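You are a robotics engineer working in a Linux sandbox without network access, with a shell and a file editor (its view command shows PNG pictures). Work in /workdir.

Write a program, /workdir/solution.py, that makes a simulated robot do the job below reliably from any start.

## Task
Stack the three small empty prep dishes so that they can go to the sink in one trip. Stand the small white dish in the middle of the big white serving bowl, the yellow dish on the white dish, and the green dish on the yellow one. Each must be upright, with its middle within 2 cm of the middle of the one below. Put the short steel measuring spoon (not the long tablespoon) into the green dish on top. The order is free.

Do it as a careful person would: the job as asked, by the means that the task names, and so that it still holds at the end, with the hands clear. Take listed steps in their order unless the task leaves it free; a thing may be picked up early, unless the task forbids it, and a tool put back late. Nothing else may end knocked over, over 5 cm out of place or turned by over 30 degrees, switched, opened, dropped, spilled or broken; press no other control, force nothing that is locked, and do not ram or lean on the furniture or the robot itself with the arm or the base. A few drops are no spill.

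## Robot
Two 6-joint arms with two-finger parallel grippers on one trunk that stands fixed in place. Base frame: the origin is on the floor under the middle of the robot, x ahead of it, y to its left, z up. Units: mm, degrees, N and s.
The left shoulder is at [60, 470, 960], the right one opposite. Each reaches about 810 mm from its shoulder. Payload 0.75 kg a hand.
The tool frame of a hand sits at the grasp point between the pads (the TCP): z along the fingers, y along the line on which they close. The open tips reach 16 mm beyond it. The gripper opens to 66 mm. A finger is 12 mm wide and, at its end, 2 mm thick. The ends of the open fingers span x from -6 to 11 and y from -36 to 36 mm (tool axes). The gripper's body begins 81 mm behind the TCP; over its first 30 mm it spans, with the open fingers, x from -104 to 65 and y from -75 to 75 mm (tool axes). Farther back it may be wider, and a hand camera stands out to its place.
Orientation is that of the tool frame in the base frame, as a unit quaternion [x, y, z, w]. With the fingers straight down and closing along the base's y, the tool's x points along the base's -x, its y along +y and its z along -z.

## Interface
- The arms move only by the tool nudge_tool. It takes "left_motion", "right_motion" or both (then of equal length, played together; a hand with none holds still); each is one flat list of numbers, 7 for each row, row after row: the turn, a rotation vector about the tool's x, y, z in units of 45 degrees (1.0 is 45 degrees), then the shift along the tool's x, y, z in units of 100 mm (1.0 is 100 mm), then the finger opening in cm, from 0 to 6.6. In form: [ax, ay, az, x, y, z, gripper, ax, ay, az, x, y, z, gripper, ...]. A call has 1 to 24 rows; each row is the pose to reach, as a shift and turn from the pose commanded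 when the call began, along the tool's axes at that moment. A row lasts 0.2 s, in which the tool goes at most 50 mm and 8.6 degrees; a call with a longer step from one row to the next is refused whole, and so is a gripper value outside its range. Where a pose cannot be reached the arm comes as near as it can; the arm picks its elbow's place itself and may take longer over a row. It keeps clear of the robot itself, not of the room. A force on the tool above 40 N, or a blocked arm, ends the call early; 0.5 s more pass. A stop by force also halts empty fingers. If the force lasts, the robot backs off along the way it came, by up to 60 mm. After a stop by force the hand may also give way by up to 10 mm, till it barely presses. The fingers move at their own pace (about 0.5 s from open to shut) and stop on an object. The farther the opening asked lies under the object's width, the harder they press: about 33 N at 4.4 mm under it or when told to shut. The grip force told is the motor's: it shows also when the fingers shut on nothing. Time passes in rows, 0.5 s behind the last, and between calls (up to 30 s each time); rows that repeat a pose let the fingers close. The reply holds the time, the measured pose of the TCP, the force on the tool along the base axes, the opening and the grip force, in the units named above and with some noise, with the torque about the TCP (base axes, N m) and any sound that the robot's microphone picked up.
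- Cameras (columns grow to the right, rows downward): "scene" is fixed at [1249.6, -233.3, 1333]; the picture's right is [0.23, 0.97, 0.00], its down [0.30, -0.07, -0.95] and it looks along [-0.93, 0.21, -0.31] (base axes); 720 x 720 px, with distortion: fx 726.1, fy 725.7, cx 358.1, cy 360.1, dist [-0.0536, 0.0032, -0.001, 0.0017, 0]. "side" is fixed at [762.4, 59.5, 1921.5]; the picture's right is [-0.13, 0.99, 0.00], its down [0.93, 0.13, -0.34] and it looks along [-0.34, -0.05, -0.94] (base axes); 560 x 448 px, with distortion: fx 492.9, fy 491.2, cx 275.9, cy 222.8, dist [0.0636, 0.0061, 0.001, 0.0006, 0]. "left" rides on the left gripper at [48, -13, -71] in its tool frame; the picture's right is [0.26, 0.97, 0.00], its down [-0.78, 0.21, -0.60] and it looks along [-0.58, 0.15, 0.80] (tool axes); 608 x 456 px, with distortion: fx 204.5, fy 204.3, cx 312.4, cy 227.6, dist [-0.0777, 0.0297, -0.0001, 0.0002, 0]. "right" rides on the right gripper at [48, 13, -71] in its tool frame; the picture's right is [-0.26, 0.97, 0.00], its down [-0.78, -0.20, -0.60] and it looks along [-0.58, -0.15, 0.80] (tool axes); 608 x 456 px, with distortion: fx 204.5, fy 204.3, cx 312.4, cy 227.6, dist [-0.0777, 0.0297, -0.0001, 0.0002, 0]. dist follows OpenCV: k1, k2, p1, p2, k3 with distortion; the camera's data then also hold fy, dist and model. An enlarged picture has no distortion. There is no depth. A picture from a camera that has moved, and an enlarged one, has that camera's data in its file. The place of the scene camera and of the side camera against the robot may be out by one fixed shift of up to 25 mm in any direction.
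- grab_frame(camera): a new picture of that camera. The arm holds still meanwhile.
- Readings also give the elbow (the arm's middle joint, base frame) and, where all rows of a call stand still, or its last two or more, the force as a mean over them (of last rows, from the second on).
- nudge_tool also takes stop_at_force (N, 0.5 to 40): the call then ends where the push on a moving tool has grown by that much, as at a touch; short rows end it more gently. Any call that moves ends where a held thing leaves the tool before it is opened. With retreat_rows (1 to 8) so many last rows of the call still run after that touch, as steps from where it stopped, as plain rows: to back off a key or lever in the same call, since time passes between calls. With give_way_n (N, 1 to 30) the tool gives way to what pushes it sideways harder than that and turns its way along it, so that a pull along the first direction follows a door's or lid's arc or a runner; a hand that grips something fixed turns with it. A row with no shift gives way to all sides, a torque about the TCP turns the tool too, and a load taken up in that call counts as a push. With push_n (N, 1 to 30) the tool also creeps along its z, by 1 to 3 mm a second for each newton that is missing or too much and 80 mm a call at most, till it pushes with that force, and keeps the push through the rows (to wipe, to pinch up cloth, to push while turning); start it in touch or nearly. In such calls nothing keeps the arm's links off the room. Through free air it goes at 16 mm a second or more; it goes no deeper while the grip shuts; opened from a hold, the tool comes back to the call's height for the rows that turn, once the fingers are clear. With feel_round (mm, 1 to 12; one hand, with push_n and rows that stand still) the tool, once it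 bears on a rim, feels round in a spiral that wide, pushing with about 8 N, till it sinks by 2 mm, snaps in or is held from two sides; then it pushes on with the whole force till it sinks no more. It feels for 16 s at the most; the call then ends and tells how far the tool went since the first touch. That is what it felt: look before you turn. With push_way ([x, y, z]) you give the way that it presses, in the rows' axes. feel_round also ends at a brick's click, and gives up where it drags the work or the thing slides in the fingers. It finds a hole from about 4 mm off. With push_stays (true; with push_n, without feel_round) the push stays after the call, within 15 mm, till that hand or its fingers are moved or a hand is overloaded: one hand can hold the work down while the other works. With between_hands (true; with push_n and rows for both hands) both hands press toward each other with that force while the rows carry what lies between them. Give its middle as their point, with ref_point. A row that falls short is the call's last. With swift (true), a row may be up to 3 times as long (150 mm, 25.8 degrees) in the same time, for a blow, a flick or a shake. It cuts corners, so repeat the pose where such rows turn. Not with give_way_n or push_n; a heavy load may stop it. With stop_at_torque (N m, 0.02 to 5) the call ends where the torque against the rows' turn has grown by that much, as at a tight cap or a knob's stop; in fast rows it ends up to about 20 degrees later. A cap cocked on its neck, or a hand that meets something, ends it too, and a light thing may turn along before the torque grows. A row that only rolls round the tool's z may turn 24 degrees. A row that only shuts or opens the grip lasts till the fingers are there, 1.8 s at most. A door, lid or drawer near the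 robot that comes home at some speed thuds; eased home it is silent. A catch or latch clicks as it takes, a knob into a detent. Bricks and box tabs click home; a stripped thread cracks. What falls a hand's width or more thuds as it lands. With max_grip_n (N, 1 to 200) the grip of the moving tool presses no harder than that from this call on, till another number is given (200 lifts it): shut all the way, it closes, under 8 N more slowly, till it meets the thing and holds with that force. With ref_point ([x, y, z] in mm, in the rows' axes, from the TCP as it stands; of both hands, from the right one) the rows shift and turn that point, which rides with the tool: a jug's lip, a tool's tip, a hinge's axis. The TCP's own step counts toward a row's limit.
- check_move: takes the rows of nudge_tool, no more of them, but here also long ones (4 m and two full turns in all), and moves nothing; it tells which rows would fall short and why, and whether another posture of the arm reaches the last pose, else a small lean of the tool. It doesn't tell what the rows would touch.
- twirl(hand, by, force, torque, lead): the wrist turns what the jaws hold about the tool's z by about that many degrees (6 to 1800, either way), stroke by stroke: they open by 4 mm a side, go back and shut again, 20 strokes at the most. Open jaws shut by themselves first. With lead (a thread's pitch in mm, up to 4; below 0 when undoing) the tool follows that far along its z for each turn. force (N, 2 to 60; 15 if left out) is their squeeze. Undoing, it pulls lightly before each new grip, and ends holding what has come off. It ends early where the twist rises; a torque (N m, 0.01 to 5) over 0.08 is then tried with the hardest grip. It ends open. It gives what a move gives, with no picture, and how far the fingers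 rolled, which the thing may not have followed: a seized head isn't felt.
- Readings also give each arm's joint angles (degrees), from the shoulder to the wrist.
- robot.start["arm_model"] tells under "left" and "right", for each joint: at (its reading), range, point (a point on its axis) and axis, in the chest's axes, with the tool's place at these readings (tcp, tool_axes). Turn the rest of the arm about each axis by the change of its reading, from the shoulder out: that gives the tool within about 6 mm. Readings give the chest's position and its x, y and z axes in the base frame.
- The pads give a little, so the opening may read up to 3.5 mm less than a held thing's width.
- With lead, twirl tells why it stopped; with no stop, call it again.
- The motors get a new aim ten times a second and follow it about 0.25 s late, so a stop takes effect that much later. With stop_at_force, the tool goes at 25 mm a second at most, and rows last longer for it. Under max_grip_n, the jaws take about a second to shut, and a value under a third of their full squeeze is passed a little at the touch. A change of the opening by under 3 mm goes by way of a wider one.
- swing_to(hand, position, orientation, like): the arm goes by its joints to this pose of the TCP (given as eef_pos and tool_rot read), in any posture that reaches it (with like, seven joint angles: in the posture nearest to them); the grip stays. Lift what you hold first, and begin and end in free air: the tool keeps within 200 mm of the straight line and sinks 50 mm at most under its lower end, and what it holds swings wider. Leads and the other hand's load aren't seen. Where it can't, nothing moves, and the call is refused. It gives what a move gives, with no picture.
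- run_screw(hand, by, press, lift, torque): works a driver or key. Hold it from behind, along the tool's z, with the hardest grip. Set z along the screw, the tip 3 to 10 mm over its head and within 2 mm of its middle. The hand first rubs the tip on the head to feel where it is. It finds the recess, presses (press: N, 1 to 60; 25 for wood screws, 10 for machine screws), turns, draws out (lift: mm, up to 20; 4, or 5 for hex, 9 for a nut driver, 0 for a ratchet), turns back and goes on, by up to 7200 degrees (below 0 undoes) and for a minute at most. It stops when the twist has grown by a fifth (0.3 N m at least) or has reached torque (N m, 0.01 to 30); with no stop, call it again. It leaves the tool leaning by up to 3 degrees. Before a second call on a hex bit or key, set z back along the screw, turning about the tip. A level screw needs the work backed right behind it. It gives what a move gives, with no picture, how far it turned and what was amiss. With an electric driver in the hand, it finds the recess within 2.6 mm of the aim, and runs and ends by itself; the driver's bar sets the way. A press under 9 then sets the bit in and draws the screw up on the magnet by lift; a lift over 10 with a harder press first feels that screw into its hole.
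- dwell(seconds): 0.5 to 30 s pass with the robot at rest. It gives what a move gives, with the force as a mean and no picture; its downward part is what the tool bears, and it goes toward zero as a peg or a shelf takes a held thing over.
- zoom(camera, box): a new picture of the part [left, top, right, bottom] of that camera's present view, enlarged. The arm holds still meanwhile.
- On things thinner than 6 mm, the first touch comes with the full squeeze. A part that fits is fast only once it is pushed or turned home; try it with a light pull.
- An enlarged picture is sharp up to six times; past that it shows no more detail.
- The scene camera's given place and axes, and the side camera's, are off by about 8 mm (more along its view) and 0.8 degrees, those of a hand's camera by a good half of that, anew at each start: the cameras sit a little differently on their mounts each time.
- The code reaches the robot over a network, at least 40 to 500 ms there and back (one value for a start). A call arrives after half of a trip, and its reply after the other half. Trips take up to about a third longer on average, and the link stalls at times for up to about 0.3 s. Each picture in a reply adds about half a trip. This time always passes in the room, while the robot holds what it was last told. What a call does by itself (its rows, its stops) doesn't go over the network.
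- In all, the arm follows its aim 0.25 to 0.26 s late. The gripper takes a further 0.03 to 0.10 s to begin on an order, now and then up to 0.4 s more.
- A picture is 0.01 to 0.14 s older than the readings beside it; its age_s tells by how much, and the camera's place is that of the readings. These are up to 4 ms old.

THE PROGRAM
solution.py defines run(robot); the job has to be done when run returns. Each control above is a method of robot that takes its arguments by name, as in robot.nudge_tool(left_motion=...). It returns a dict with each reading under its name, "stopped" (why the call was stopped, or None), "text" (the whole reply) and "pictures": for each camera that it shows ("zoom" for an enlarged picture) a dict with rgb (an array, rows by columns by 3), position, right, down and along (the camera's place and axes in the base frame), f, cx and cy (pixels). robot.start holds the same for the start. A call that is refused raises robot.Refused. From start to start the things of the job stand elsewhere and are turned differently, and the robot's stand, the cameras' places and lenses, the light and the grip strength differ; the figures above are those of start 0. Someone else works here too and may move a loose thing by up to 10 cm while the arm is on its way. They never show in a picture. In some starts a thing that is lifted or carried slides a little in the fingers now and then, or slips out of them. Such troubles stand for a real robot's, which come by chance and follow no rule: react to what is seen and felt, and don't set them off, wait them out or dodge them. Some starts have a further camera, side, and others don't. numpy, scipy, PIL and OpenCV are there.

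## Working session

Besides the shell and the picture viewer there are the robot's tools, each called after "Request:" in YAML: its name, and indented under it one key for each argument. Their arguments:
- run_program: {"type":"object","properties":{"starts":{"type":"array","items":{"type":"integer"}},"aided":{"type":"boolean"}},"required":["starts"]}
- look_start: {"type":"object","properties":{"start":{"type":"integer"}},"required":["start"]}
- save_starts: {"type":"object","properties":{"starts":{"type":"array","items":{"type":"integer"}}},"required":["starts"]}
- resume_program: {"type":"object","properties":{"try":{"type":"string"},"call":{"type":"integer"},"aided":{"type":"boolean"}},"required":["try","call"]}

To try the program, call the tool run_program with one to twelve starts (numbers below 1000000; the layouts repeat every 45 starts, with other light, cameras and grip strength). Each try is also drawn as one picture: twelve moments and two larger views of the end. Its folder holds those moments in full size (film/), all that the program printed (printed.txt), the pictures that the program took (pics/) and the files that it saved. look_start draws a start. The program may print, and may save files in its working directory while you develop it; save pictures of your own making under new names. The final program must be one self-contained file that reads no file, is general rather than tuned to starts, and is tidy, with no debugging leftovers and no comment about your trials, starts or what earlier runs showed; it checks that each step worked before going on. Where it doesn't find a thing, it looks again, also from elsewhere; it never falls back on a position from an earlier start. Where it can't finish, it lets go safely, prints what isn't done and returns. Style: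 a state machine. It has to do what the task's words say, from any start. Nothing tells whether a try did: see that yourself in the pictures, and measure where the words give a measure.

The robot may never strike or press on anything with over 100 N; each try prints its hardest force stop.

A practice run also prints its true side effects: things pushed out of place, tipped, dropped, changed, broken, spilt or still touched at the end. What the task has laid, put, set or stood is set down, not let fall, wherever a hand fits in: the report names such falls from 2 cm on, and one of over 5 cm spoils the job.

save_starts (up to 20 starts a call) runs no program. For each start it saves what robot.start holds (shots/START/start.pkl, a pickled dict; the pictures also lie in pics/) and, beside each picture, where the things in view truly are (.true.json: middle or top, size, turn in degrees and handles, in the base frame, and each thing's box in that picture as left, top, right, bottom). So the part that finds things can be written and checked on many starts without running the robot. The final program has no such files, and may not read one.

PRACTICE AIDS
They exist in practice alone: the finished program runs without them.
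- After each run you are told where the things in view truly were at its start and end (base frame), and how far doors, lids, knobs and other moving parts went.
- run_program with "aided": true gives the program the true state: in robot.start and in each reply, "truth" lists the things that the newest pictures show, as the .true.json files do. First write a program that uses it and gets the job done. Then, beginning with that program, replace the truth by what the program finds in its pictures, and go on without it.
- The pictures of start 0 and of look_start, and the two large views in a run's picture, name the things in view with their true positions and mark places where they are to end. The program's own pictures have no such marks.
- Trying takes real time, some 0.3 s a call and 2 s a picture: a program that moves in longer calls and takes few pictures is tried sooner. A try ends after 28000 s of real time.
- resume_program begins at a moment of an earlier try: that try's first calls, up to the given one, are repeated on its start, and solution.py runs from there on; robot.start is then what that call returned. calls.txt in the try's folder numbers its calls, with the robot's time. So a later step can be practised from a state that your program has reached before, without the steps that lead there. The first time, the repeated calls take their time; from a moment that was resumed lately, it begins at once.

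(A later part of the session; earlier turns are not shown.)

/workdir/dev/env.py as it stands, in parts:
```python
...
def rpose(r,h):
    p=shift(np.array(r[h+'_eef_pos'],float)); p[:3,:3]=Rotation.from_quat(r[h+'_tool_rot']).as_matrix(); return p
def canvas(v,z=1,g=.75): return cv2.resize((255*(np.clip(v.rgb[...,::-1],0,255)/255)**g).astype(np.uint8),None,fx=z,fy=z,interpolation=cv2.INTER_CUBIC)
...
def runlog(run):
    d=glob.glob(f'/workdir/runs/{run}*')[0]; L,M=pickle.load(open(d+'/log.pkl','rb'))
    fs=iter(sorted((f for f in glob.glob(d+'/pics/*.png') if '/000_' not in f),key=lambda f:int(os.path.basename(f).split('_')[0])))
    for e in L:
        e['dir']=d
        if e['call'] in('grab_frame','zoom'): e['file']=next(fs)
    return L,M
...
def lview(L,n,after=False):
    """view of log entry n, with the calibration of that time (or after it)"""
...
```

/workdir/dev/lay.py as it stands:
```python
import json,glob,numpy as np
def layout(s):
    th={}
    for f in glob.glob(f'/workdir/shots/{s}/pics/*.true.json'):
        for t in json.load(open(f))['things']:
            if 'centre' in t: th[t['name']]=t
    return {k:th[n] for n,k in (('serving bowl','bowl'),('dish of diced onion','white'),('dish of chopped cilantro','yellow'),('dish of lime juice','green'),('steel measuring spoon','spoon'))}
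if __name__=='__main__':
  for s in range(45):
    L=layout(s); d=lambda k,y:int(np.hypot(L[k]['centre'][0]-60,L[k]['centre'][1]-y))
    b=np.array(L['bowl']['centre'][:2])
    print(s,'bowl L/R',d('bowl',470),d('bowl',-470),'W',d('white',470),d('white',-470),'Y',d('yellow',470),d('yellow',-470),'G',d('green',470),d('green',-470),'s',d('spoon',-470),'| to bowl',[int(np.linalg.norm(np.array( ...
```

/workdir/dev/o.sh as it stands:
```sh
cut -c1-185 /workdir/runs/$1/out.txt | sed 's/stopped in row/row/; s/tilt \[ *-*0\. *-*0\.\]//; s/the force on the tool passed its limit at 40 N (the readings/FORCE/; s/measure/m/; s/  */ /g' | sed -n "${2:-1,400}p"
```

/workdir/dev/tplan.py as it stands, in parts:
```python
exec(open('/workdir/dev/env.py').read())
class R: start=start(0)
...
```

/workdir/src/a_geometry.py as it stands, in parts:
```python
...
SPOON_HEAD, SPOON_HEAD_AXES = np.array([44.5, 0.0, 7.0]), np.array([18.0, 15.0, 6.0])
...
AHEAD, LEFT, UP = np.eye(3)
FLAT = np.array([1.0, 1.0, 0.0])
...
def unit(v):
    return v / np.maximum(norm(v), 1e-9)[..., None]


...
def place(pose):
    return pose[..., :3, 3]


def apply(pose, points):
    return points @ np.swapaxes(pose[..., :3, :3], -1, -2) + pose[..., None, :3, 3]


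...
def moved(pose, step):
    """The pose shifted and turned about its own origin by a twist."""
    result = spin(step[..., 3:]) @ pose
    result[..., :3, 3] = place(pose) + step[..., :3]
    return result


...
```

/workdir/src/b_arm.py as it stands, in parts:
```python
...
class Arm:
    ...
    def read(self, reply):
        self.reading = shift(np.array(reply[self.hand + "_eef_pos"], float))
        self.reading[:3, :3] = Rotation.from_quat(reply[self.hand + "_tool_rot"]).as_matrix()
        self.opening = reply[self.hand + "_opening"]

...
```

View /tmp/a.png

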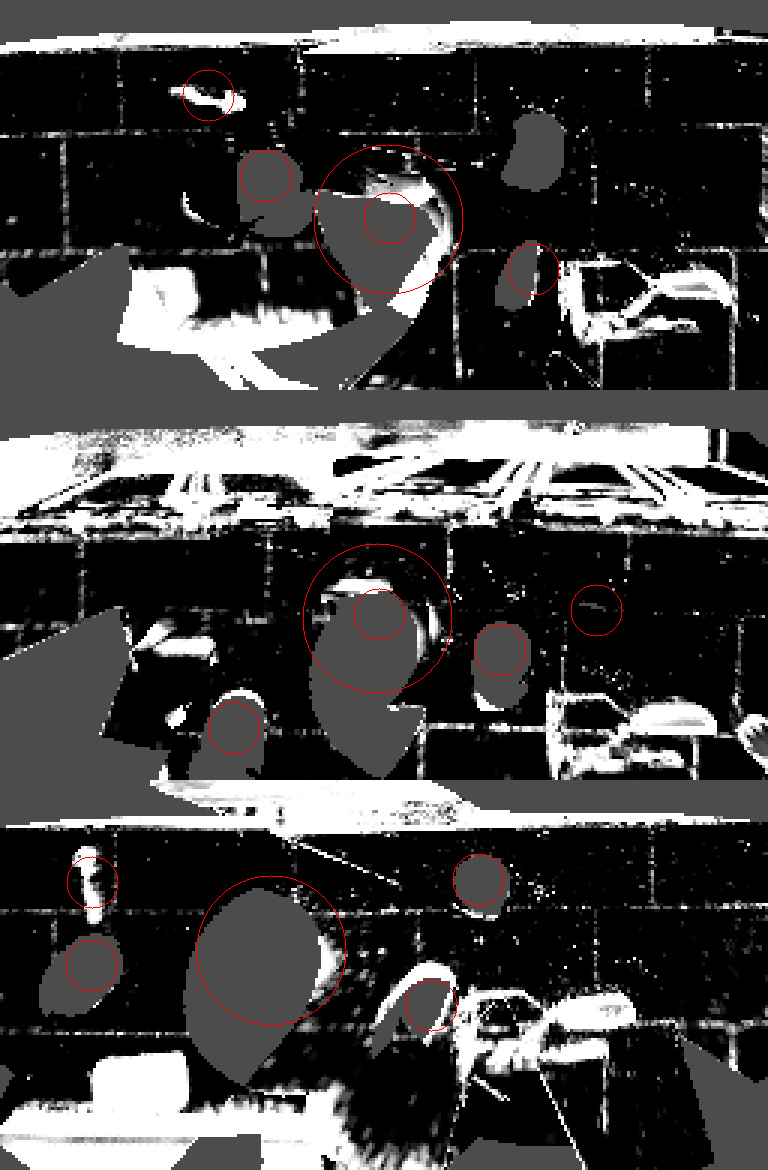

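Request:
run_program:
  starts: [135,136,137,138,139,140,141,146,154,158,166,122]
  aided: true

```text
start 135: the program ran to its end; ended at 351 s after 170 calls; force stops 0; side effects: none; picture: runs/017_start135/film.png
truly, at the start (base frame, mm): dish of diced onion middle [354.0, 303.0, 933.0], turned 103.0 degrees; serving bowl top [460.0, -18.0, 918.0], turned -90.0 degrees; dish of chopped cilantro middle [704.0, 138.0, 933.0], turned -153.0 degrees; dish of lime juice middle [592.0, -230.0, 933.0], turned -88.0 degrees; steel measuring spoon middle [504.0, -345.0, 919.0], turned 178.0 degrees; serving bowl middle [460.0, -18.0, 960.0], turned -90.0 degrees
truly, at the end (base frame, mm): dish of diced onion middle [461.0, -18.0, 941.0], turned 102.0 degrees; serving bowl top [460.0, -18.0, 918.0], turned -90.0 degrees; dish of chopped cilantro middle [458.0, -13.0, 987.0], turned 138.0 degrees; dish of lime juice middle [458.0, -12.0, 1033.0], turned -92.0 degrees; steel measuring spoon middle [483.0, -54.0, 1032.0], turned 146.0 degrees
truly, parts that move: third worktop cupboard drawer slides from 0 (shut) to 340 (open) mm: 0 at the start, 0 to 0 on the way, 0 at the end; second worktop cupboard drawer slides from 0 (shut) to 340 (open) mm: 0 at the start, 0 to 0 on the way, 0 at the end; fourth worktop cupboard drawer slides from 0 (shut) to 340 (open) mm: 0 at the start, 0 to 0 on the way, 0 at the end
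The green is not to be seen.
Not in place: green, spoon

start 136: the program ran to its end; ended at 443 s after 205 calls; force stops 0; side effects: none; picture: runs/017_start136/film.png
truly, at the start (base frame, mm): dish of diced onion middle [313.0, 249.0, 933.0], turned 34.0 degrees; serving bowl top [454.0, -13.0, 918.0], turned 71.0 degrees; dish of chopped cilantro middle [445.0, 227.0, 933.0], turned 98.0 degrees; dish of lime juice middle [501.0, -251.0, 933.0], turned -83.0 degrees; steel measuring spoon middle [324.0, -299.0, 919.0], turned 180.0 degrees; serving bowl middle [454.0, -13.0, 960.0], turned 71.0 degrees; potato masher middle [560.0, 360.0, 940.0], turned -90.0 degrees
truly, at the end (base frame, mm): dish of diced onion middle [451.0, -13.0, 941.0], turned 25.0 degrees; serving bowl top [454.0, -13.0, 918.0], turned 71.0 degrees; dish of chopped cilantro middle [445.0, -7.0, 987.0], turned 63.0 degrees; dish of lime juice middle [443.0, -2.0, 1033.0], turned -89.0 degrees; steel measuring spoon middle [472.0, 7.0, 1047.0], turned -151.0 degrees; potato masher middle [560.0, 360.0, 940.0], turned -90.0 degrees
truly, parts that move: second worktop cupboard drawer slides from 0 (shut) to 340 (open) mm: 0 at the start, 0 to 0 on the way, 0 at the end; third worktop cupboard drawer slides from 0 (shut) to 340 (open) mm: 0 at the start, 0 to 0 on the way, 0 at the end
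The spoon is not to be seen.
Not in place: spoon

start 137: the program ran to its end; ended at 254 s after 138 calls; force stops 0; side effects: none; picture: runs/017_start137/film.png
truly, at the start (base frame, mm): dish of diced onion middle [512.0, 350.0, 933.0], turned -8.0 degrees; serving bowl top [440.0, 55.0, 918.0], turned 71.0 degrees; dish of chopped cilantro middle [657.0, 258.0, 933.0], turned 179.0 degrees; dish of lime juice middle [664.0, -134.0, 933.0], turned 95.0 degrees; steel measuring spoon middle [520.0, -253.0, 919.0], turned 170.0 degrees; serving bowl middle [440.0, 55.0, 960.0], turned 71.0 degrees
truly, at the end (base frame, mm): dish of diced onion middle [440.0, 55.0, 941.0], turned -62.0 degrees; serving bowl top [440.0, 55.0, 918.0], turned 71.0 degrees; dish of chopped cilantro middle [434.0, 61.0, 987.0], turned -158.0 degrees; dish of lime juice middle [430.0, 65.0, 1033.0], turned 135.0 degrees; steel measuring spoon middle [450.0, 78.0, 1046.0], turned -154.0 degrees
The dishes are stacked and the spoon is in the green one.

start 138: the program ran to its end; ended at 278 s after 143 calls; force stops 1, the hardest at 40 N; side effects: none; picture: runs/017_start138/film.png
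truly, at the start (base frame, mm): dish of diced onion middle [363.0, 265.0, 933.0], turned 37.0 degrees; serving bowl top [408.0, 45.0, 918.0], turned -2.0 degrees; dish of chopped cilantro middle [573.0, 262.0, 933.0], turned 33.0 degrees; dish of lime juice middle [634.0, -167.0, 933.0], turned -174.0 degrees; steel measuring spoon middle [434.0, -254.0, 919.0], turned 153.0 degrees; serving bowl middle [408.0, 45.0, 960.0], turned -2.0 degrees
truly, at the end (base frame, mm): dish of diced onion middle [406.0, 43.0, 941.0], turned 27.0 degrees; serving bowl top [408.0, 45.0, 918.0], turned -2.0 degrees; dish of chopped cilantro middle [401.0, 48.0, 987.0], turned -7.0 degrees; dish of lime juice middle [397.0, 54.0, 1033.0], turned -131.0 degrees; steel measuring spoon middle [424.0, 68.0, 1047.0], turned -150.0 degrees
truly, parts that move: second worktop cupboard drawer slides from 0 (shut) to 340 (open) mm: 0 at the start, 0 to 0 on the way, 0 at the end; third worktop cupboard drawer slides from 0 (shut) to 340 (open) mm: 0 at the start, 0 to 0 on the way, 0 at the end
GRASP: stopped in row 1 (right hand): the force on the tool passed its limit at 40 N (the readings are from after the stop); the commanded pose is now the measured one
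The dishes are stacked and the spoon is in the green one.

start 139: the program ran to its end; ended at 1134 s after 501 calls; force stops 0; side effects: none; picture: runs/017_start139/film.png
truly, at the start (base frame, mm): dish of diced onion middle [386.0, 323.0, 933.0], turned -9.0 degrees; serving bowl top [410.0, 54.0, 918.0], turned -90.0 degrees; dish of chopped cilantro middle [650.0, 265.0, 933.0], turned -135.0 degrees; dish of lime juice middle [487.0, -160.0, 933.0], turned -78.0 degrees; steel measuring spoon middle [314.0, -230.0, 919.0], turned 158.0 degrees; serving bowl middle [410.0, 54.0, 960.0], turned -90.0 degrees
truly, at the end (base frame, mm): dish of diced onion middle [410.0, 52.0, 941.0], turned -31.0 degrees; serving bowl top [410.0, 54.0, 918.0], turned -90.0 degrees; dish of chopped cilantro middle [404.0, 58.0, 987.0], turned -146.0 degrees; dish of lime juice middle [400.0, 63.0, 1033.0], turned -79.0 degrees; steel measuring spoon middle [314.0, -230.0, 919.0], turned 158.0 degrees; potato masher middle [560.0, 474.0, 940.0], turned -90.0 degrees
truly, parts that move: fourth worktop cupboard drawer slides from 0 (shut) to 340 (open) mm: 0 at the start, 0 to 0 on the way, 0 at the end
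Not in place: spoon

start 140: the program ran to its end; ended at 347 s after 176 calls; force stops 0; side effects: none; picture: runs/017_start140/film.png
truly, at the start (base frame, mm): dish of diced onion middle [311.0, 253.0, 933.0], turned 61.0 degrees; serving bowl top [369.0, -66.0, 918.0], turned -87.0 degrees; dish of chopped cilantro middle [611.0, 80.0, 933.0], turned 68.0 degrees; dish of lime juice middle [608.0, -120.0, 933.0], turned 59.0 degrees; steel measuring spoon middle [404.0, -283.0, 919.0], turned 86.0 degrees; serving bowl middle [369.0, -66.0, 960.0], turned -87.0 degrees
truly, at the end (base frame, mm): dish of diced onion middle [369.0, -68.0, 941.0], turned 68.0 degrees; serving bowl top [369.0, -66.0, 918.0], turned -87.0 degrees; dish of chopped cilantro middle [365.0, -61.0, 987.0], turned 37.0 degrees; dish of lime juice middle [359.0, -57.0, 1033.0], turned 105.0 degrees; steel measuring spoon middle [382.0, -37.0, 1047.0], turned -144.0 degrees; potato masher middle [560.0, 396.0, 940.0], turned -90.0 degrees
truly, parts that move: second worktop cupboard drawer slides from 0 (shut) to 340 (open) mm: 0 at the start, 0 to 0 on the way, 0 at the end; third worktop cupboard drawer slides from 0 (shut) to 340 (open) mm: 0 at the start, 0 to 0 on the way, 0 at the end
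CARRY: stopped in row 8 (left hand): the held thing left the tool; the commanded pose is now the measured one
CARRY: stopped in row 9 (right hand): the held thing left the tool; the commanded pose is now the measured one
The dishes are stacked and the spoon is in the green one.

start 141: the program ran to its end; ended at 497 s after 228 calls; force stops 0; side effects: none; picture: runs/017_start141/film.png
truly, at the start (base frame, mm): dish of diced onion middle [404.0, 300.0, 933.0], turned 138.0 degrees; serving bowl top [506.0, -72.0, 918.0], turned -108.0 degrees; dish of chopped cilantro middle [532.0, 163.0, 933.0], turned 166.0 degrees; dish of lime juice middle [562.0, -303.0, 933.0], turned -60.0 degrees; steel measuring spoon middle [426.0, -301.0, 919.0], turned 33.0 degrees; serving bowl middle [506.0, -72.0, 960.0], turned -108.0 degrees
truly, at the end (base frame, mm): dish of diced onion middle [467.0, -63.0, 941.0], turned 137.0 degrees; serving bowl top [468.0, -60.0, 918.0], turned -116.0 degrees; dish of chopped cilantro middle [464.0, -57.0, 987.0], turned 167.0 degrees; dish of lime juice middle [460.0, -49.0, 1033.0], turned -51.0 degrees; steel measuring spoon middle [484.0, -47.0, 1046.0], turned -178.0 degrees
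The dishes are stacked and the spoon is in the green one.

start 146: the program ran to its end; ended at 364 s after 180 calls; force stops 0; side effects: none; picture: runs/017_start146/film.png
truly, at the start (base frame, mm): dish of diced onion middle [428.0, 473.0, 933.0], turned 18.0 degrees; serving bowl top [383.0, 158.0, 918.0], turned -75.0 degrees; dish of chopped cilantro middle [629.0, 251.0, 933.0], turned -180.0 degrees; dish of lime juice middle [597.0, -7.0, 933.0], turned -85.0 degrees; steel measuring spoon middle [415.0, -144.0, 919.0], turned -102.0 degrees; serving bowl middle [383.0, 158.0, 960.0], turned -75.0 degrees
truly, at the end (base frame, mm): dish of diced onion middle [383.0, 156.0, 941.0], turned -42.0 degrees; serving bowl top [381.0, 159.0, 918.0], turned -74.0 degrees; dish of chopped cilantro middle [378.0, 161.0, 987.0], turned 149.0 degrees; dish of lime juice middle [373.0, 165.0, 1033.0], turned -106.0 degrees; steel measuring spoon middle [401.0, 172.0, 1046.0], turned 162.0 degrees; serving bowl middle [381.0, 159.0, 960.0], turned -74.0 degrees; potato masher middle [560.0, 558.0, 940.0], turned -90.0 degrees
CARRY: stopped in row 9 (left hand): the held thing left the tool; the commanded pose is now the measured one
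CARRY: stopped in row 12 (right hand): the held thing left the tool; the commanded pose is now the measured one
The dishes are stacked and the spoon is in the green one.

start 154: the program ran to its end; ended at 719 s after 339 calls; force stops 0; side effects: none; picture: runs/017_start154/film.png
truly, at the start (base frame, mm): dish of diced onion middle [437.0, 313.0, 933.0], turned -173.0 degrees; serving bowl top [484.0, 37.0, 918.0], turned 178.0 degrees; dish of chopped cilantro middle [748.0, 194.0, 933.0], turned -136.0 degrees; dish of lime juice middle [598.0, -208.0, 933.0], turned 32.0 degrees; steel measuring spoon middle [555.0, -370.0, 919.0], turned -27.0 degrees; serving bowl middle [484.0, 37.0, 960.0], turned 178.0 degrees
truly, at the end (base frame, mm): dish of diced onion middle [486.0, 38.0, 941.0], turned 175.0 degrees; serving bowl top [484.0, 37.0, 918.0], turned 178.0 degrees; dish of chopped cilantro middle [482.0, 45.0, 987.0], turned -110.0 degrees; dish of lime juice middle [472.0, 45.0, 1033.0], turned 36.0 degrees; steel measuring spoon middle [487.0, 76.0, 1047.0], turned -116.0 degrees
truly, parts that move: fourth worktop cupboard drawer slides from 0 (shut) to 340 (open) mm: 0 at the start, 0 to 0 on the way, 0 at the end
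The dishes are stacked and the spoon is in the green one.

start 158: the program ran to its end; ended at 621 s after 278 calls; force stops 0; side effects: none; picture: runs/017_start158/film.png
truly, at the start (base frame, mm): dish of diced onion middle [439.0, 432.0, 933.0], turned -165.0 degrees; serving bowl top [507.0, 120.0, 918.0], turned 180.0 degrees; dish of chopped cilantro middle [698.0, 311.0, 933.0], turned -1.0 degrees; dish of lime juice middle [489.0, -100.0, 933.0], turned 2.0 degrees; steel measuring spoon middle [499.0, -247.0, 919.0], turned -60.0 degrees; serving bowl middle [507.0, 120.0, 960.0], turned 180.0 degrees
truly, at the end (base frame, mm): dish of diced onion middle [506.0, 118.0, 941.0], turned 147.0 degrees; serving bowl top [507.0, 120.0, 918.0], turned 180.0 degrees; dish of chopped cilantro middle [499.0, 121.0, 987.0], turned -11.0 degrees; dish of lime juice middle [492.0, 124.0, 1033.0], turned 14.0 degrees; steel measuring spoon middle [462.0, 102.0, 1047.0], turned 55.0 degrees
CARRY: stopped in row 9 (left hand): the held thing left the tool; the commanded pose is now the measured one
The dishes are stacked and the spoon is in the green one.

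start 166: the program ran to its end; ended at 271 s after 117 calls; force stops 0; side effects: none; picture: runs/017_start166/film.png
truly, at the start (base frame, mm): dish of diced onion middle [470.0, 278.0, 933.0], turned 60.0 degrees; serving bowl top [520.0, 0.0, 918.0], turned -90.0 degrees; dish of chopped cilantro middle [741.0, 193.0, 933.0], turned 16.0 degrees; dish of lime juice middle [533.0, -195.0, 933.0], turned 100.0 degrees; steel measuring spoon middle [381.0, -216.0, 919.0], turned 67.0 degrees; serving bowl middle [520.0, 0.0, 960.0], turned -90.0 degrees
truly, at the end (base frame, mm): dish of diced onion middle [521.0, -2.0, 941.0], turned 57.0 degrees; serving bowl top [520.0, 0.0, 918.0], turned -90.0 degrees; dish of chopped cilantro middle [516.0, 3.0, 987.0], turned -30.0 degrees; dish of lime juice middle [514.0, 10.0, 1033.0], turned 89.0 degrees; steel measuring spoon middle [381.0, -216.0, 919.0], turned 67.0 degrees
No way is free to bring the spoon to its place.
Not in place: spoon

start 122: the program ran to its end; ended at 371 s after 159 calls; force stops 1, the hardest at 40 N; side effects: none; picture: runs/017_start122/film.png
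truly, at the start (base frame, mm): dish of diced onion middle [353.0, 175.0, 933.0], turned 174.0 degrees; serving bowl top [462.0, -188.0, 918.0], turned 22.0 degrees; dish of chopped cilantro middle [533.0, 67.0, 933.0], turned 70.0 degrees; dish of lime juice middle [493.0, -486.0, 933.0], turned 89.0 degrees; steel measuring spoon middle [353.0, -488.0, 919.0], turned -174.0 degrees; serving bowl middle [462.0, -188.0, 960.0], turned 22.0 degrees; potato masher middle [560.0, 267.0, 940.0], turned -90.0 degrees; garlic bulb middle [600.0, 680.0, 936.0], turned -90.0 degrees
truly, at the end (base frame, mm): dish of diced onion middle [467.0, -185.0, 941.0], turned 160.0 degrees; serving bowl top [462.0, -188.0, 918.0], turned 23.0 degrees; dish of chopped cilantro middle [463.0, -178.0, 987.0], turned 95.0 degrees; dish of lime juice middle [459.0, -172.0, 1033.0], turned 123.0 degrees; steel measuring spoon middle [482.0, -156.0, 1047.0], turned -148.0 degrees; serving bowl middle [462.0, -188.0, 960.0], turned 23.0 degrees
truly, parts that move: fourth worktop cupboard drawer slides from 0 (shut) to 340 (open) mm: 0 at the start, 0 to 0 on the way, 0 at the end
GRASP: stopped in row 1 (right hand): the force on the tool passed its limit at 40 N (the readings are from after the stop); the commanded pose is now the measured one
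The dishes are stacked and the spoon is in the green one.
```

```bash
cd /workdir; for s in 135 136 166; do echo == $s; sh dev/o.sh 017_start$s | sed -n '/INSPECT spoon/,$p' | grep -v "^[0-9]* find spoon MISS" | head -28 | cut -c1-130; done; echo == 139;  sh dev/o.sh 017_start139 | sed -n '/INSPECT spoon/,$p' | head -24 | cut -c1-130
```

```text
== 135
93 t191 INSPECT spoon right -> LOCATE open 65.9 [504.0, -345.0, 919.0] tilt 0
96 find spoon q0.81 s0.81 err [-6.1 3.7 0. ] tilt (-180, 0, 178.0, 0) [-1.4 2.5 1.4]
96 t196 LOCATE spoon right -> PLAN open 65.9 [504.0, -345.0, 919.0] tilt 0
96 t196 PLAN spoon right -> APPROACH open 65.9 [504.0, -345.0, 919.0] tilt 0 tilt 0 tip [-27. -0. 0.] stop None
99 m spoon q0.67 s0.62 err [-5.9 1.5 0. ] tilt (-179, 0, 178.0, 0) [-1.4 2.5 1.4]
101 m spoon q0.41 s0.41 err [1.7 1.2 0. ] tilt (-175, 0, 178.0, 0) [-1.4 2.5 1.4]
104 t211 APPROACH spoon right -> GRASP open 29.8 [504.0, -345.0, 919.0] tilt 0
107 held True open 8.2 tip [-27. -0. 0.] tilt 0 err [-0.5 -1.3 -2.6] [0.7 0.1] 4
107 t214 GRASP spoon right -> CARRY open 8.2 [504.0, -343.0, 937.0] tilt 4
110 held True open 8.0 tip [-27. -0. 0.] tilt 0 err [ 6.7 6.9 -0.7] [-31.5 -31.3] 48
110 refind bowl q0.85 s0.67 err [ 0.3 3.6 -0.1] [-1.4 2.6 1.9]
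110 t222 CARRY spoon right -> SET_DOWN open 8.0 [358.0, -75.0, 1150.0] tilt 48
112 held True open 8.0 tip [-27. -0. 0.] tilt 0 err [ 5.4 7.8 -1.6] [-30.4 -32. ] 48
112 support green True change [ 1.3 0.8 -0.4] rel [-6.5 -6.9 1.1]
114 held True open 8.0 tip [-27. -0. 0.] tilt 0 err [ 5.5 7.5 -1.3] [-31.3 -32.3] 49
114 support green True change [ 0.7 0.6 -0.4] rel [-5.9 -6.1 0.5]
120 t238 SET_DOWN spoon right -> INSPECT open 21.8 [483.0, -54.0, 1032.0] tilt 20
122 refind bowl q0.93 s0.77 err [-2. 3. -0.1] [-1.2 2.5 1.8]
122 m green MISS 
124 refind bowl q0.85 s0.72 err [-5.8 3.1 -0.3] [-0.9 2.6 1.7]
124 m green MISS 
126 refind bowl q0.81 s0.69 err [0.1 3.9 1.3] [-2.9 2.5 1.9]
126 m green MISS 
126 t252 INSPECT spoon right -> INSPECT open 65.9 [483.0, -54.0, 1032.0] tilt 20
128 refind bowl q0.93 s0.78 err [-2.1 3.6 -0.8] [-1.7 2.6 1.8]
128 m green MISS 
130 refind bowl q0.84 s0.72 err [-5.9 3.4 -0.4] [-1.2 2.7 1.7]
130 m green MISS 
== 136
92 t202 INSPECT spoon right -> LOCATE open 65.9 [324.0, -299.0, 919.0] tilt 0
95 find spoon q0.62 s0.51 err [ 0.7 -5.1 0. ] tilt (179, 0, 180.0, 0) [ 2.7 3.1 -1. ]
95 t208 LOCATE spoon right -> PLAN open 65.9 [324.0, -299.0, 919.0] tilt 0
95 t208 PLAN spoon right -> APPROACH open 65.9 [324.0, -299.0, 919.0] tilt 0 tilt 0 tip [-27. -0. 0.] stop None
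99 m spoon q0.49 s0.44 err [ 3.8 -3.6 0. ] tilt (-178, 0, 180.0, 0) [ 2.7 3.1 -1. ]
101 m spoon q0.43 s0.43 err [ 3.9 -2.7 0. ] tilt (-179, 0, 180.0, 0) [ 2.7 3.1 -1. ]
104 t226 APPROACH spoon right -> GRASP open 29.5 [324.0, -299.0, 919.0] tilt 0
107 held True open 8.0 tip [-27. -0. 0.] tilt 0 err [ 4.4 -5.2 0.5] [ 0.3 -0.1] 2
107 t230 GRASP spoon right -> CARRY open 8.0 [325.0, -297.0, 940.0] tilt 2
110 held True open 8.0 tip [-27. -0. 0.] tilt 0 err [12.4 2.9 0.4] [-28.1 -34. ] 50
110 refind bowl q0.94 s0.71 err [ 3.9 -3.8 -0.4] [ 5.5 3.3 -0.8]
110 t238 CARRY spoon right -> SET_DOWN open 8.0 [386.0, -29.0, 1137.0] tilt 50
112 held True open 8.0 tip [-27. -0. 0.] tilt 0 err [10.5 4.7 3.1] [-27.6 -34.6] 51
112 support green True change [0.4 0.9 0.7] rel [-7.8 -9.5 -2.8]
114 held True open 8.0 tip [-27. -0. 0.] tilt 0 err [10.9 4.4 2.9] [-27.6 -34.5] 50
114 support green True change [-0.3 -0.2 0. ] rel [-8.5 -9.4 -2.6]
120 t255 SET_DOWN spoon right -> INSPECT open 21.8 [455.0, 3.0, 1047.0] tilt 24
122 refind bowl q0.93 s0.79 err [ 2.3 -5.9 0.8] [ 3.6 3.2 -0.6]
122 m green q0.66 s0.56 err [ 1.9 -7.8 -0.1] [ 3.6 3.2 -0.6]
122 t260 INSPECT green right -> LOCATE open 65.9 [427.0, -10.0, 1033.0] tilt 0
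124 refind green q0.66 s0.60 err [ 2.2 -7.9 -0.3] [ 3.6 3.2 -0.6]
124 t263 LOCATE green right -> PLAN open 65.9 [427.0, -10.0, 1033.0] tilt 0
124 t263 PLAN green right -> APPROACH open 65.9 [427.0, -10.0, 1033.0] tilt 0 tilt 34 tip [ 6.1 -42. -18. ] stop None
127 m green q0.70 s0.63 err [ 1.8 -8.1 0.9] [ 3.6 3.2 -0.6]
129 m green q0.73 s0.65 err [ 1.9 -8. 1. ] [ 3.6 3.2 -0.6]
133 m green q0.74 s0.63 err [ 2.3 -7.9 0.6] [ 3.6 3.2 -0.6]
133 t278 APPROACH green right -> GRASP open 30.0 [427.0, -10.0, 1033.0] tilt 0
136 held True open 5.0 tip [ 6.8 -40.2 -18.8] tilt 34 err [ 2.7 -7.2 1.9] [ 1.1 -0.1] 1
== 166
110 t250 INSPECT spoon right -> LOCATE open 65.9 [381.0, -216.0, 919.0] tilt 0
115 find spoon q0.45 s0.45 err [452.6 231.6 0. ] tilt (58, 0, 67.0, 0) [-7.6 -0.1 3.5]
115 t259 LOCATE spoon right -> PLAN open 65.9 [381.0, -216.0, 919.0] tilt 0
115 t259 PLAN spoon right -> FINISH open 65.9 [381.0, -216.0, 919.0] tilt 0
117 t271 FINISH spoon right -> None open 65.9 [381.0, -216.0, 919.0] tilt 0
== 139
91 t207 INSPECT spoon right -> LOCATE open 65.8 [314.0, -230.0, 919.0] tilt 0
94 find spoon q0.61 s0.56 err [-7.9 2.8 0. ] tilt (155, 0, 158.0, 0) [-3.1 -0.5 -0.2]
94 t214 LOCATE spoon right -> PLAN open 65.8 [314.0, -230.0, 919.0] tilt 0
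94 t214 PLAN spoon right -> APPROACH open 65.8 [314.0, -230.0, 919.0] tilt 0 tilt 0 tip [-27. -0. 0.] stop None
97 m spoon MISS 
99 m spoon MISS 
99 t226 APPROACH spoon right -> LOCATE open 29.9 [314.0, -230.0, 919.0] tilt 0
103 find spoon q0.60 s0.55 err [-6.9 3.2 0. ] tilt (155, 0, 158.0, 0) [-3.1 -0.5 -0.2]
103 t234 LOCATE spoon right -> PLAN open 65.8 [314.0, -230.0, 919.0] tilt 0
103 t234 PLAN spoon right -> APPROACH open 65.8 [314.0, -230.0, 919.0] tilt 0 tilt 0 tip [-27. -0. 0.] stop None
106 m spoon MISS 
108 m spoon MISS 
108 t246 APPROACH spoon right -> LOCATE open 29.9 [314.0, -230.0, 919.0] tilt 0
112 find spoon q0.61 s0.55 err [-7. 2.9 0. ] tilt (155, 0, 158.0, 0) [-3.1 -0.5 -0.2]
112 t254 LOCATE spoon right -> PLAN open 65.8 [314.0, -230.0, 919.0] tilt 0
112 t254 PLAN spoon right -> APPROACH open 65.8 [314.0, -230.0, 919.0] tilt 0 tilt 0 tip [-27. -0. 0.] stop None
115 m spoon MISS 
117 m spoon MISS 
117 t266 APPROACH spoon right -> LOCATE open 29.9 [314.0, -230.0, 919.0] tilt 0
121 find spoon q0.60 s0.60 err [-7.2 2.3 0. ] tilt (155, 0, 158.0, 0) [-3.1 -0.5 -0.2]
121 t274 LOCATE spoon right -> PLAN open 65.8 [314.0, -230.0, 919.0] tilt 0
121 t274 PLAN spoon right -> APPROACH open 65.8 [314.0, -230.0, 919.0] tilt 0 tilt 0 tip [-27. -0. 0.] stop None
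124 m spoon MISS 
126 m spoon MISS 
```

```bash
cd /workdir; export OMP_NUM_THREADS=1; cat > /tmp/t.py <<'E'
exec(open('/workdir/dev/env.py').read())
ims=[]
for run,ns in (('017_start135',(101,114,122)),('017_start139',(93,97,99)),('017_start166',(112,113,115))):
    L,M=runlog(run); row=[]
    for n in ns:
        while 'file' not in L[n-1]: n+=1
        im=canvas(lview(L,n)); im=cv2.resize(im,(608,456)); cv2.putText(im,run[-3:]+' %d'%n,(5,20),0,.6,(255,255,255),2); row.append(im)
    ims.append(np.hstack(row))
cv2.imwrite('/tmp/a.png',np.vstack(ims))
E
python /tmp/t.py; for s in 141 154 158 146; do echo == $s; sh dev/o.sh 017_start$s | grep -E -- "->" | awk '{print $3 "/" substr($4,1,1) "/" substr($5,1,1)}' | sed 's/APPROACH/A/;s/LOCATE/L/;s/PLAN/P/;s/INSPECT/I/;s/GRASP/G/;s/CARRY/C/;s/SET_DOWN/S/' | tr '\n' ' '; echo; done
```

```text
== 141
SURVEY/N/l I/w/l L/w/l P/w/r PULL_BOWL/w/r I/w/r L/w/l P/w/l A/w/l G/w/l L/w/l P/w/l A/w/l G/w/l L/w/l P/w/l A/w/l L/w/l P/w/l A/w/l G/w/l C/w/l S/w/l I/y/r L/y/l P/y/l A/y/l G/y/l C/y/l S/y/l I/y/r L/y/l P/y/l A/y/l G/y/l C/y/l S/y/l I/g/r L/g/r P/g/r A/g/r G/g/r C/g/r S/g/r I/s/r L/s/r P/s/r A/s/r G/s/r C/s/r S/s/r I/N/r FINISH/N/r 
== 154
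SURVEY/N/l I/w/l L/w/l P/w/l A/w/l G/w/l C/w/l S/w/l I/y/l L/y/l P/y/l A/y/l G/y/l C/y/l S/y/l I/g/l L/g/r P/g/r A/g/r G/g/r C/g/r S/g/r I/s/r L/s/r L/s/r L/s/r L/s/r L/s/r L/s/r P/s/r A/s/r G/s/r C/s/r S/s/r I/N/r FINISH/N/r 
== 158
SURVEY/N/l I/w/l L/w/l P/w/l A/w/l G/w/l RECOVER/w/l I/w/l L/w/l P/w/l A/w/l G/w/l C/w/l S/w/l I/y/l L/y/l P/y/l A/y/l G/y/l C/y/l S/y/l I/g/l L/g/r P/g/l A/g/l G/g/l C/g/l S/g/l I/s/l L/s/r P/s/r A/s/r G/s/r C/s/r S/s/r C/s/r S/s/r I/s/l L/s/r P/s/r A/s/r L/s/r P/s/r A/s/r L/s/r P/s/r A/s/r L/s/r P/s/r A/s/r L/s/r P/s/r A/s/r L/s/r P/s/r A/s/r L/s/r P/s/r A/s/r L/s/r P/s/r A/s/r G/s/r C/s/r S/s/r I/N/l FINISH/N/l 
== 146
SURVEY/N/l I/w/l L/w/l P/w/l A/w/l G/w/l C/w/l S/w/l I/y/l L/y/l P/y/l A/y/l L/y/l P/y/l A/y/l G/y/l RECOVER/y/l I/y/l L/y/l P/y/l A/y/l G/y/l C/y/l S/y/l I/g/l L/g/l P/g/l A/g/l G/g/l C/g/l S/g/l I/s/l L/s/r P/s/r A/s/r G/s/r RECOVER/s/r I/s/l L/s/r P/s/r A/s/r G/s/r C/s/r S/s/r I/N/l FINISH/N/l 
```

View /tmp/a.png

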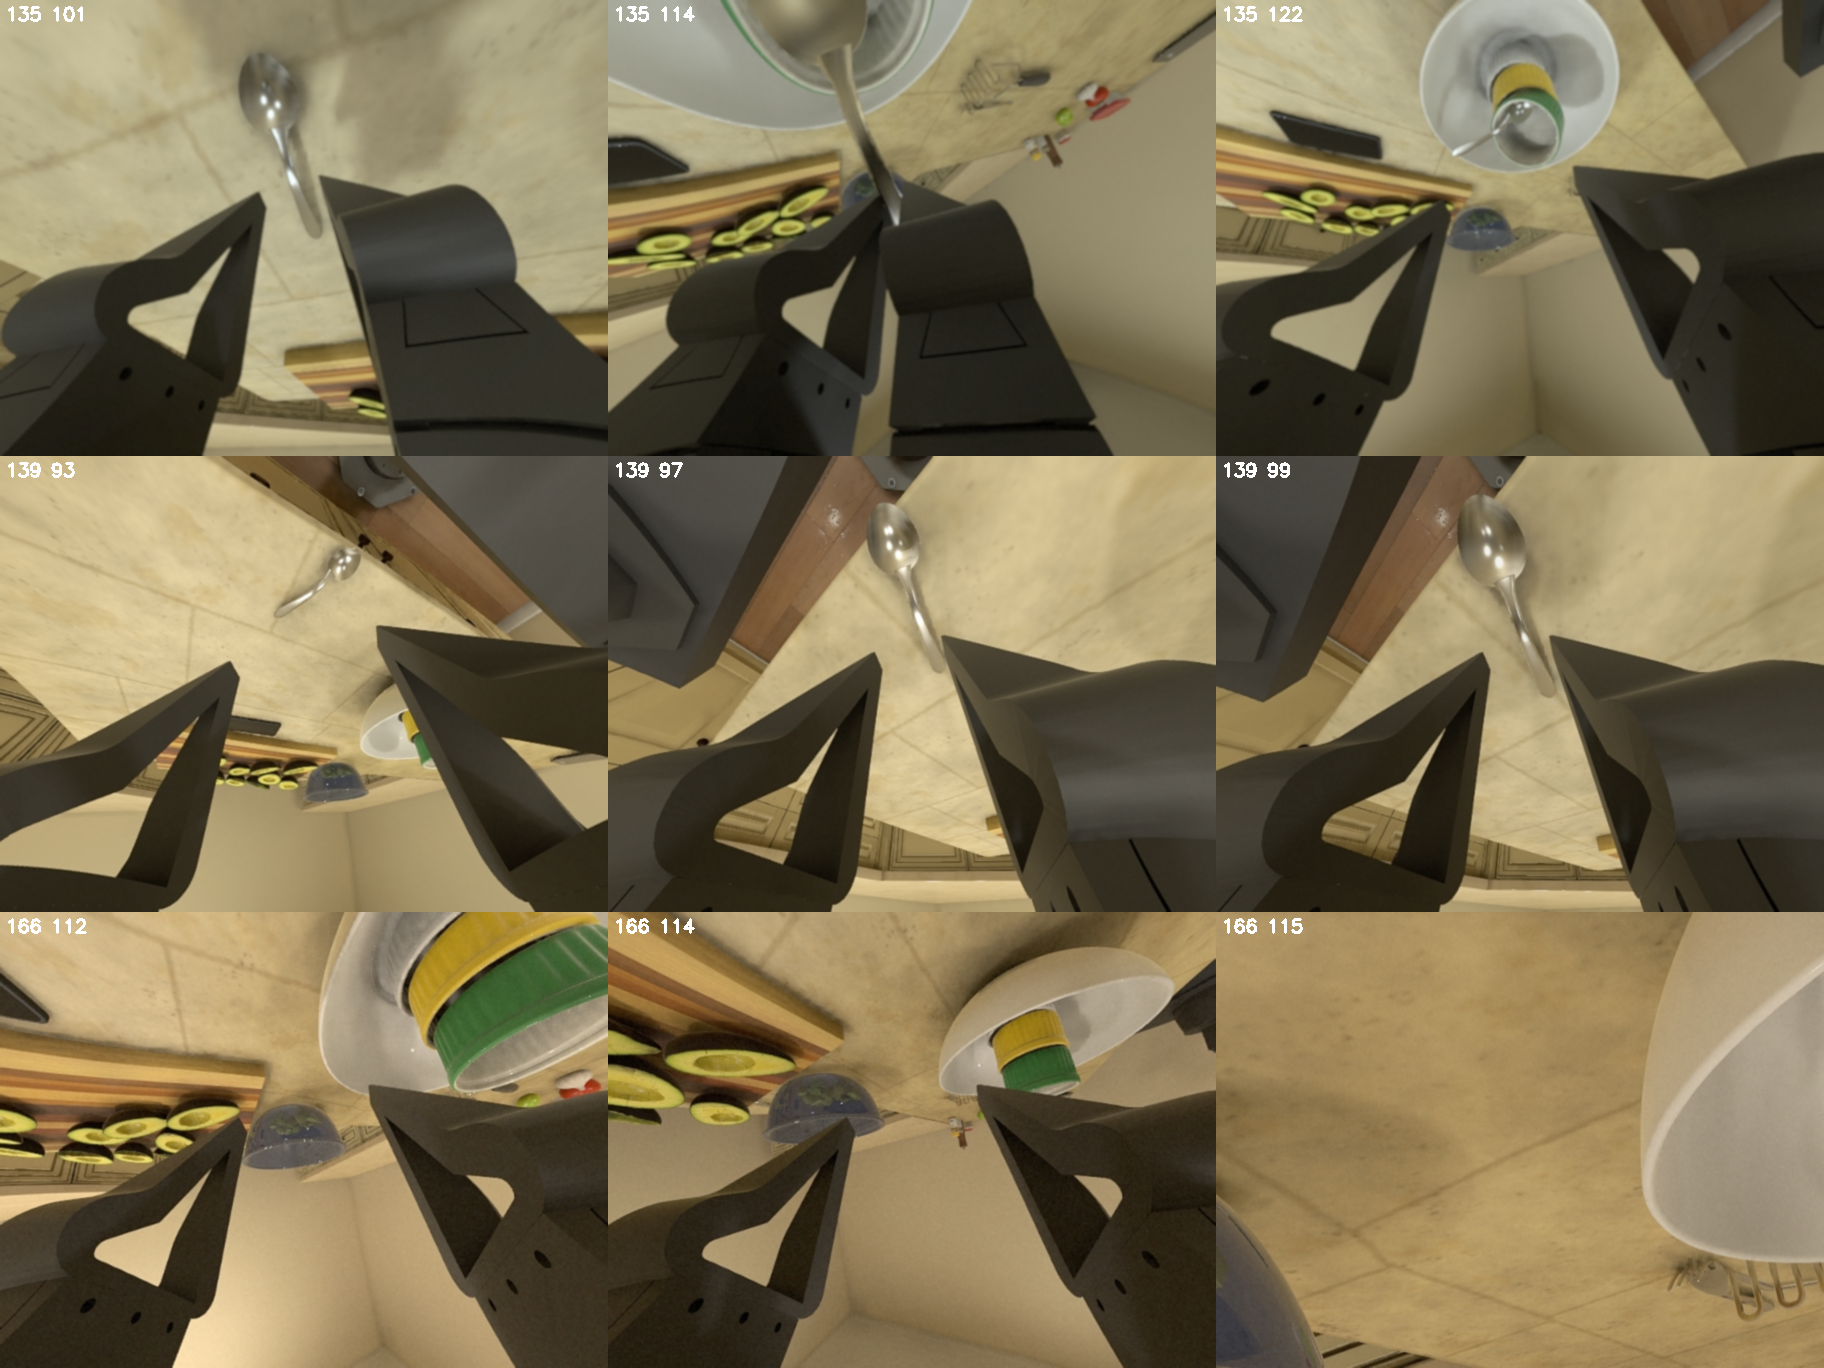

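```bash
cd /workdir; export OMP_NUM_THREADS=1; cat > dev/tspoon.py <<'E'
exec(open('/workdir/dev/env.py').read())
for run in sys.argv[1:]:
    L,M=runlog(run); print(run); M={m['n']:m for m in M}
    es=[e for e in L if e['state']=='SET_DOWN' and e['name']=='spoon'][:10]
    for e in es:
        r=e['r']; h=e['hand']; T=e['T']
        if h+'_eef_pos' not in r: continue
        P=moved(rpose(r,h),e['mis'][h]); S=P@np.linalg.inv(e['grip']); G=place(e['things']['green']); B=e['berth']; f=unit(B[:3,0]*FLAT); F=np.array([f,np.cross(UP,f),UP])
        m=M.get(e['n']); err=F@(place(P)-place(moved(m['want'],e['mis'][h]))) if m else ''
        print(e['n'],'head est',F@(apply(S,SPOON_HEAD[None])[0]-G),'true mid',F@(np.array(T['spoon']['centre'])-T['green']['centre']-23*UP),'est mid',F@(apply(S,np.array([[0,0,9.]]))[0]-G),'pitch %.0f'%np.degrees(np.arcsin(-S[2,0])),'err',err,r[h+'_opening'],'green',T['green']['centre'],T['green']['tilt'],'sp',T['spoon']['tilt'])
E
python dev/tspoon.py 017_start135 017_start136 017_start137 017_start138 017_start140; python - <<'E'
import json,glob
for t in json.load(open(glob.glob('/workdir/shots/0/pics/*scene.true.json')[0])):
    print({k:v for k,v in t.items() if k not in('box',)}) if 'spoon' in t['name'] else print(t['name'],end='; ')
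E
```

```text
017_start135
111 head est [47.1 14.3 43.2] true mid [22.  16.5 82. ] est mid [18.2 15.  77.2] pitch 47 err [-2.4 -3.6 -8.4] 8.0 green [458.0, -7.0, 1033.0] 0 sp 48
113 head est [29.2 12.9 28.1] true mid [ 3.3 14.8 67. ] est mid [ 1.2 13.9 62.7] pitch 49 err [-0.1  0.3  2.6] 8.0 green [458.0, -7.0, 1033.0] 0 sp 49
115 head est [22.6 10.9  5.4] true mid [-5.  12.5 43. ] est mid [-6.2 11.1 39.3] pitch 47 err [ 1.5  2.2 -4.2] 8.0 green [458.0, -7.0, 1033.0] 0 sp 48
116 head est [ 14.4   1.2 -11.4] true mid [-9.7  5.6 31. ] est mid [-13.9   1.9  23. ] pitch 48 err [-2.5  1.2  0.7] 7.8 green [458.0, -7.0, 1033.0] 16 sp 39
117 head est [ 17.1  -0.4 -18.7] true mid [-7.6 -0.4 24. ] est mid [-11.2   0.3  15.7] pitch 48 err [ 0.3 -0.3  0.4] 7.8 green [458.0, -12.0, 1033.0] 29 sp 38
118 head est [ 18.7  -1.2 -18.8] true mid [ -9.1  48.  -24. ] est mid [-9.7 -0.5 15.6] pitch 48 err  21.8 green [458.0, -12.0, 1033.0] 29 sp 20
119 head est [40.9  7.2  1.2] true mid [ -9.1  48.  -24. ] est mid [12.7  8.2 35.7] pitch 48 err [ 1.5 -1.6  1.4] 21.8 green [458.0, -12.0, 1033.0] 29 sp 20
120 head est [41.6  6.1 27.5] true mid [ -9.1  48.  -24. ] est mid [13.3  6.9 61.9] pitch 48 err [ 0.5 -1.3 -4.1] 21.8 green [458.0, -12.0, 1033.0] 29 sp 20
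017_start136
111 head est [49.1 12.  49.1] true mid [26.9 15.1 83. ] est mid [20.4 12.7 83.2] pitch 47 err [ 0.2 -1.8 -2.3] 8.0 green [442.0, -2.0, 1033.0] 0 sp 51
113 head est [31.8 10.5 21.3] true mid [ 8.2 12.7 56. ] est mid [ 3.  10.9 55.3] pitch 47 err [-0.2 -0.8 -5.2] 8.0 green [442.0, -2.0, 1033.0] 0 sp 50
115 head est [20.4  8.3 10. ] true mid [-2.1 12.  45. ] est mid [-7.9  9.1 44.4] pitch 48 err [-0.5  1.9  1.1] 8.1 green [442.0, -2.0, 1033.0] 0 sp 50
116 head est [15.7  1.2 -6.6] true mid [-9.2  8.7 33. ] est mid [-12.3   2.6  28. ] pitch 49 err [-0.6  2.4  5.8] 7.8 green [434.0, -4.0, 1035.0] 4 sp 39
117 head est [ 19.2  -2.7 -20.8] true mid [-13.2   7.2  23. ] est mid [-9.3 -2.2 13.4] pitch 48 err [ 2. -3. -2.] 7.8 green [425.0, -6.0, 1036.0] 8 sp 30
118 head est [ 18.8  -1.1 -26.7] true mid [-30.9   0.1  -9. ] est mid [-9.8 -1.1  7.4] pitch 48 err  21.8 green [427.0, -10.0, 1033.0] 0 sp 24
119 head est [41.7 10.8 -5.4] true mid [-30.9   0.1  -9. ] est mid [12.9 10.8 28.6] pitch 47 err [1.9 1.5 2. ] 21.8 green [427.0, -10.0, 1033.0] 0 sp 24
120 head est [40.2  9.4 29.7] true mid [-30.9   0.1  -9. ] est mid [11.4  9.4 63.6] pitch 47 err [-1.7 -1.4 -2.5] 21.8 green [427.0, -10.0, 1033.0] 0 sp 24
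017_start137
125 head est [42.1  9.8 42.7] true mid [16.1 13.8 76. ] est mid [13.4 10.5 76.8] pitch 47 err [-2.1 -1.6 -8.7] 9.0 green [430.0, 65.0, 1033.0] 0 sp 55
127 head est [28.7 10.  25.2] true mid [ 4.5  7.8 61. ] est mid [ 0.3 10.7 59.5] pitch 48 err [ 0.7  0.5 -0.8] 9.0 green [430.0, 65.0, 1033.0] 0 sp 55
129 head est [20.3  5.   8.9] true mid [-3.5  2.  44. ] est mid [-8.2  5.7 43.1] pitch 48 err [ 1.  -0.6 -0.2] 9.0 green [430.0, 65.0, 1033.0] 0 sp 55
130 head est [ 14.9   0.6 -11. ] true mid [-8.2 -2.2 25. ] est mid [-13.3   1.4  23.5] pitch 48 err [-1.8  0.8  1.2] 9.0 green [430.0, 65.0, 1033.0] 0 sp 56
131 head est [ 17.7  -0.8 -22.4] true mid [-5.6 -3.7 13. ] est mid [-10.8  -0.3  11.8] pitch 48 err [ 0.4 -1.1 -3.6] 9.0 green [430.0, 65.0, 1033.0] 0 sp 55
132 head est [ 17.4  -0.9 -21.7] true mid [-23.8  -1.3 -10. ] est mid [-11.   -0.4  12.6] pitch 48 err  21.9 green [430.0, 65.0, 1033.0] 0 sp 23
133 head est [40.5 10.2 -6.6] true mid [-23.8  -1.3 -10. ] est mid [12.2 10.6 27.8] pitch 48 err [-0.8  0.7  0.4] 21.9 green [430.0, 65.0, 1033.0] 0 sp 23
134 head est [41.7 10.  35.8] true mid [-23.8  -1.3 -10. ] est mid [13.4 10.5 70.2] pitch 48 err [ 1.2 -0.1  2.6] 21.9 green [430.0, 65.0, 1033.0] 0 sp 23
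017_start138
131 head est [45.3 18.5 43. ] true mid [17.7 22.3 78. ] est mid [16.4 18.8 76.9] pitch 47 err [-2.2 -2.4 -8.6] 8.6 green [397.0, 54.0, 1033.0] 0 sp 50
133 head est [27.1 14.1 27.4] true mid [-1.1 17.4 63. ] est mid [-1.1 14.9 61.9] pitch 48 err [-0.9 -0.5  1.6] 8.6 green [397.0, 54.0, 1033.0] 0 sp 52
135 head est [19.   9.1 11.7] true mid [-8.2 12.6 47. ] est mid [-9.2 10.  46.2] pitch 48 err [0.1 0.6 3. ] 8.6 green [397.0, 54.0, 1033.0] 0 sp 52
136 head est [ 16.9   1.3 -15.5] true mid [-10.9   5.   19. ] est mid [-11.7   1.7  18.6] pitch 48 err [-0.5  0.8 -3.8] 8.6 green [397.0, 54.0, 1033.0] 0 sp 51
137 head est [ 17.2   0.2 -20.4] true mid [-10.7   2.8  14. ] est mid [-11.3   0.7  13.8] pitch 48 err [-0.  -0.2 -1.5] 8.5 green [397.0, 54.0, 1033.0] 0 sp 51
138 head est [ 17.1   0.  -20.1] true mid [-30.2  -3.9  -9. ] est mid [-11.3   0.6  14.2] pitch 48 err  21.4 green [397.0, 54.0, 1033.0] 0 sp 24
139 head est [36.8 13.7 -1.1] true mid [-30.2  -3.9  -9. ] est mid [ 8.5 14.4 33.3] pitch 48 err [ 0.2 -0.2  1.3] 21.4 green [397.0, 54.0, 1033.0] 0 sp 24
140 head est [37.2 12.7 32.5] true mid [-30.2  -3.9  -9. ] est mid [ 8.8 13.5 66.8] pitch 48 err [ 0.2 -0.8 -0.4] 21.4 green [397.0, 54.0, 1033.0] 0 sp 24
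017_start140
164 head est [15.1 -0.6 44.8] true mid [-18.3   1.8  75. ] est mid [-19.2  -0.8  73.3] pitch 37 err [-2.7 -0.9 -7. ] 7.7 green [359.0, -57.0, 1033.0] 0 sp 38
166 head est [ 5.5  0.3 25.5] true mid [-31.1  -2.6  58. ] est mid [-28.3   0.4  54.5] pitch 38 err [-0.5  0.5 -0.5] 7.7 green [359.0, -57.0, 1033.0] 0 sp 39
168 head est [ 5.3 -0.5  9.2] true mid [-30.9  -4.   42. ] est mid [-28.5  -0.5  38.2] pitch 38 err [-0.7 -0.5  0.3] 7.7 green [359.0, -57.0, 1033.0] 0 sp 39
169 head est [ 17.6   1.3 -11.6] true mid [-18.9  -2.6  21. ] est mid [-16.1   1.3  17.5] pitch 38 err [0.8 1.4 0.6] 7.7 green [359.0, -57.0, 1033.0] 0 sp 39
170 head est [ 17.5   0.4 -18.1] true mid [-18.1  -3.2  14. ] est mid [-16.3   0.4  10.9] pitch 38 err [0.6 0.4 1. ] 7.7 green [359.0, -57.0, 1033.0] 0 sp 39
171 head est [ 17.7   0.5 -19.3] true mid [-30.3  -3.2  -9. ] est mid [-16.2   0.5   9.7] pitch 38 err  21.8 green [359.0, -57.0, 1033.0] 0 sp 23
172 head est [37.4 -0.6  3.9] true mid [-30.3  -3.2  -9. ] est mid [ 3.4 -0.6 32.7] pitch 38 err [ 1.1 -1.1 -0.7] 21.8 green [359.0, -57.0, 1033.0] 0 sp 23
173 head est [36.8 -0.3 30.4] true mid [-30.3  -3.2  -9. ] est mid [ 3.  -0.3 59.4] pitch 38 err [-0.4  0.4 -0.1] 21.8 green [359.0, -57.0, 1033.0] 0 sp 23Traceback (most recent call last):
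  File "<stdin>", line 3, in <module>
TypeError: string indices must be integers, not 'str'
```

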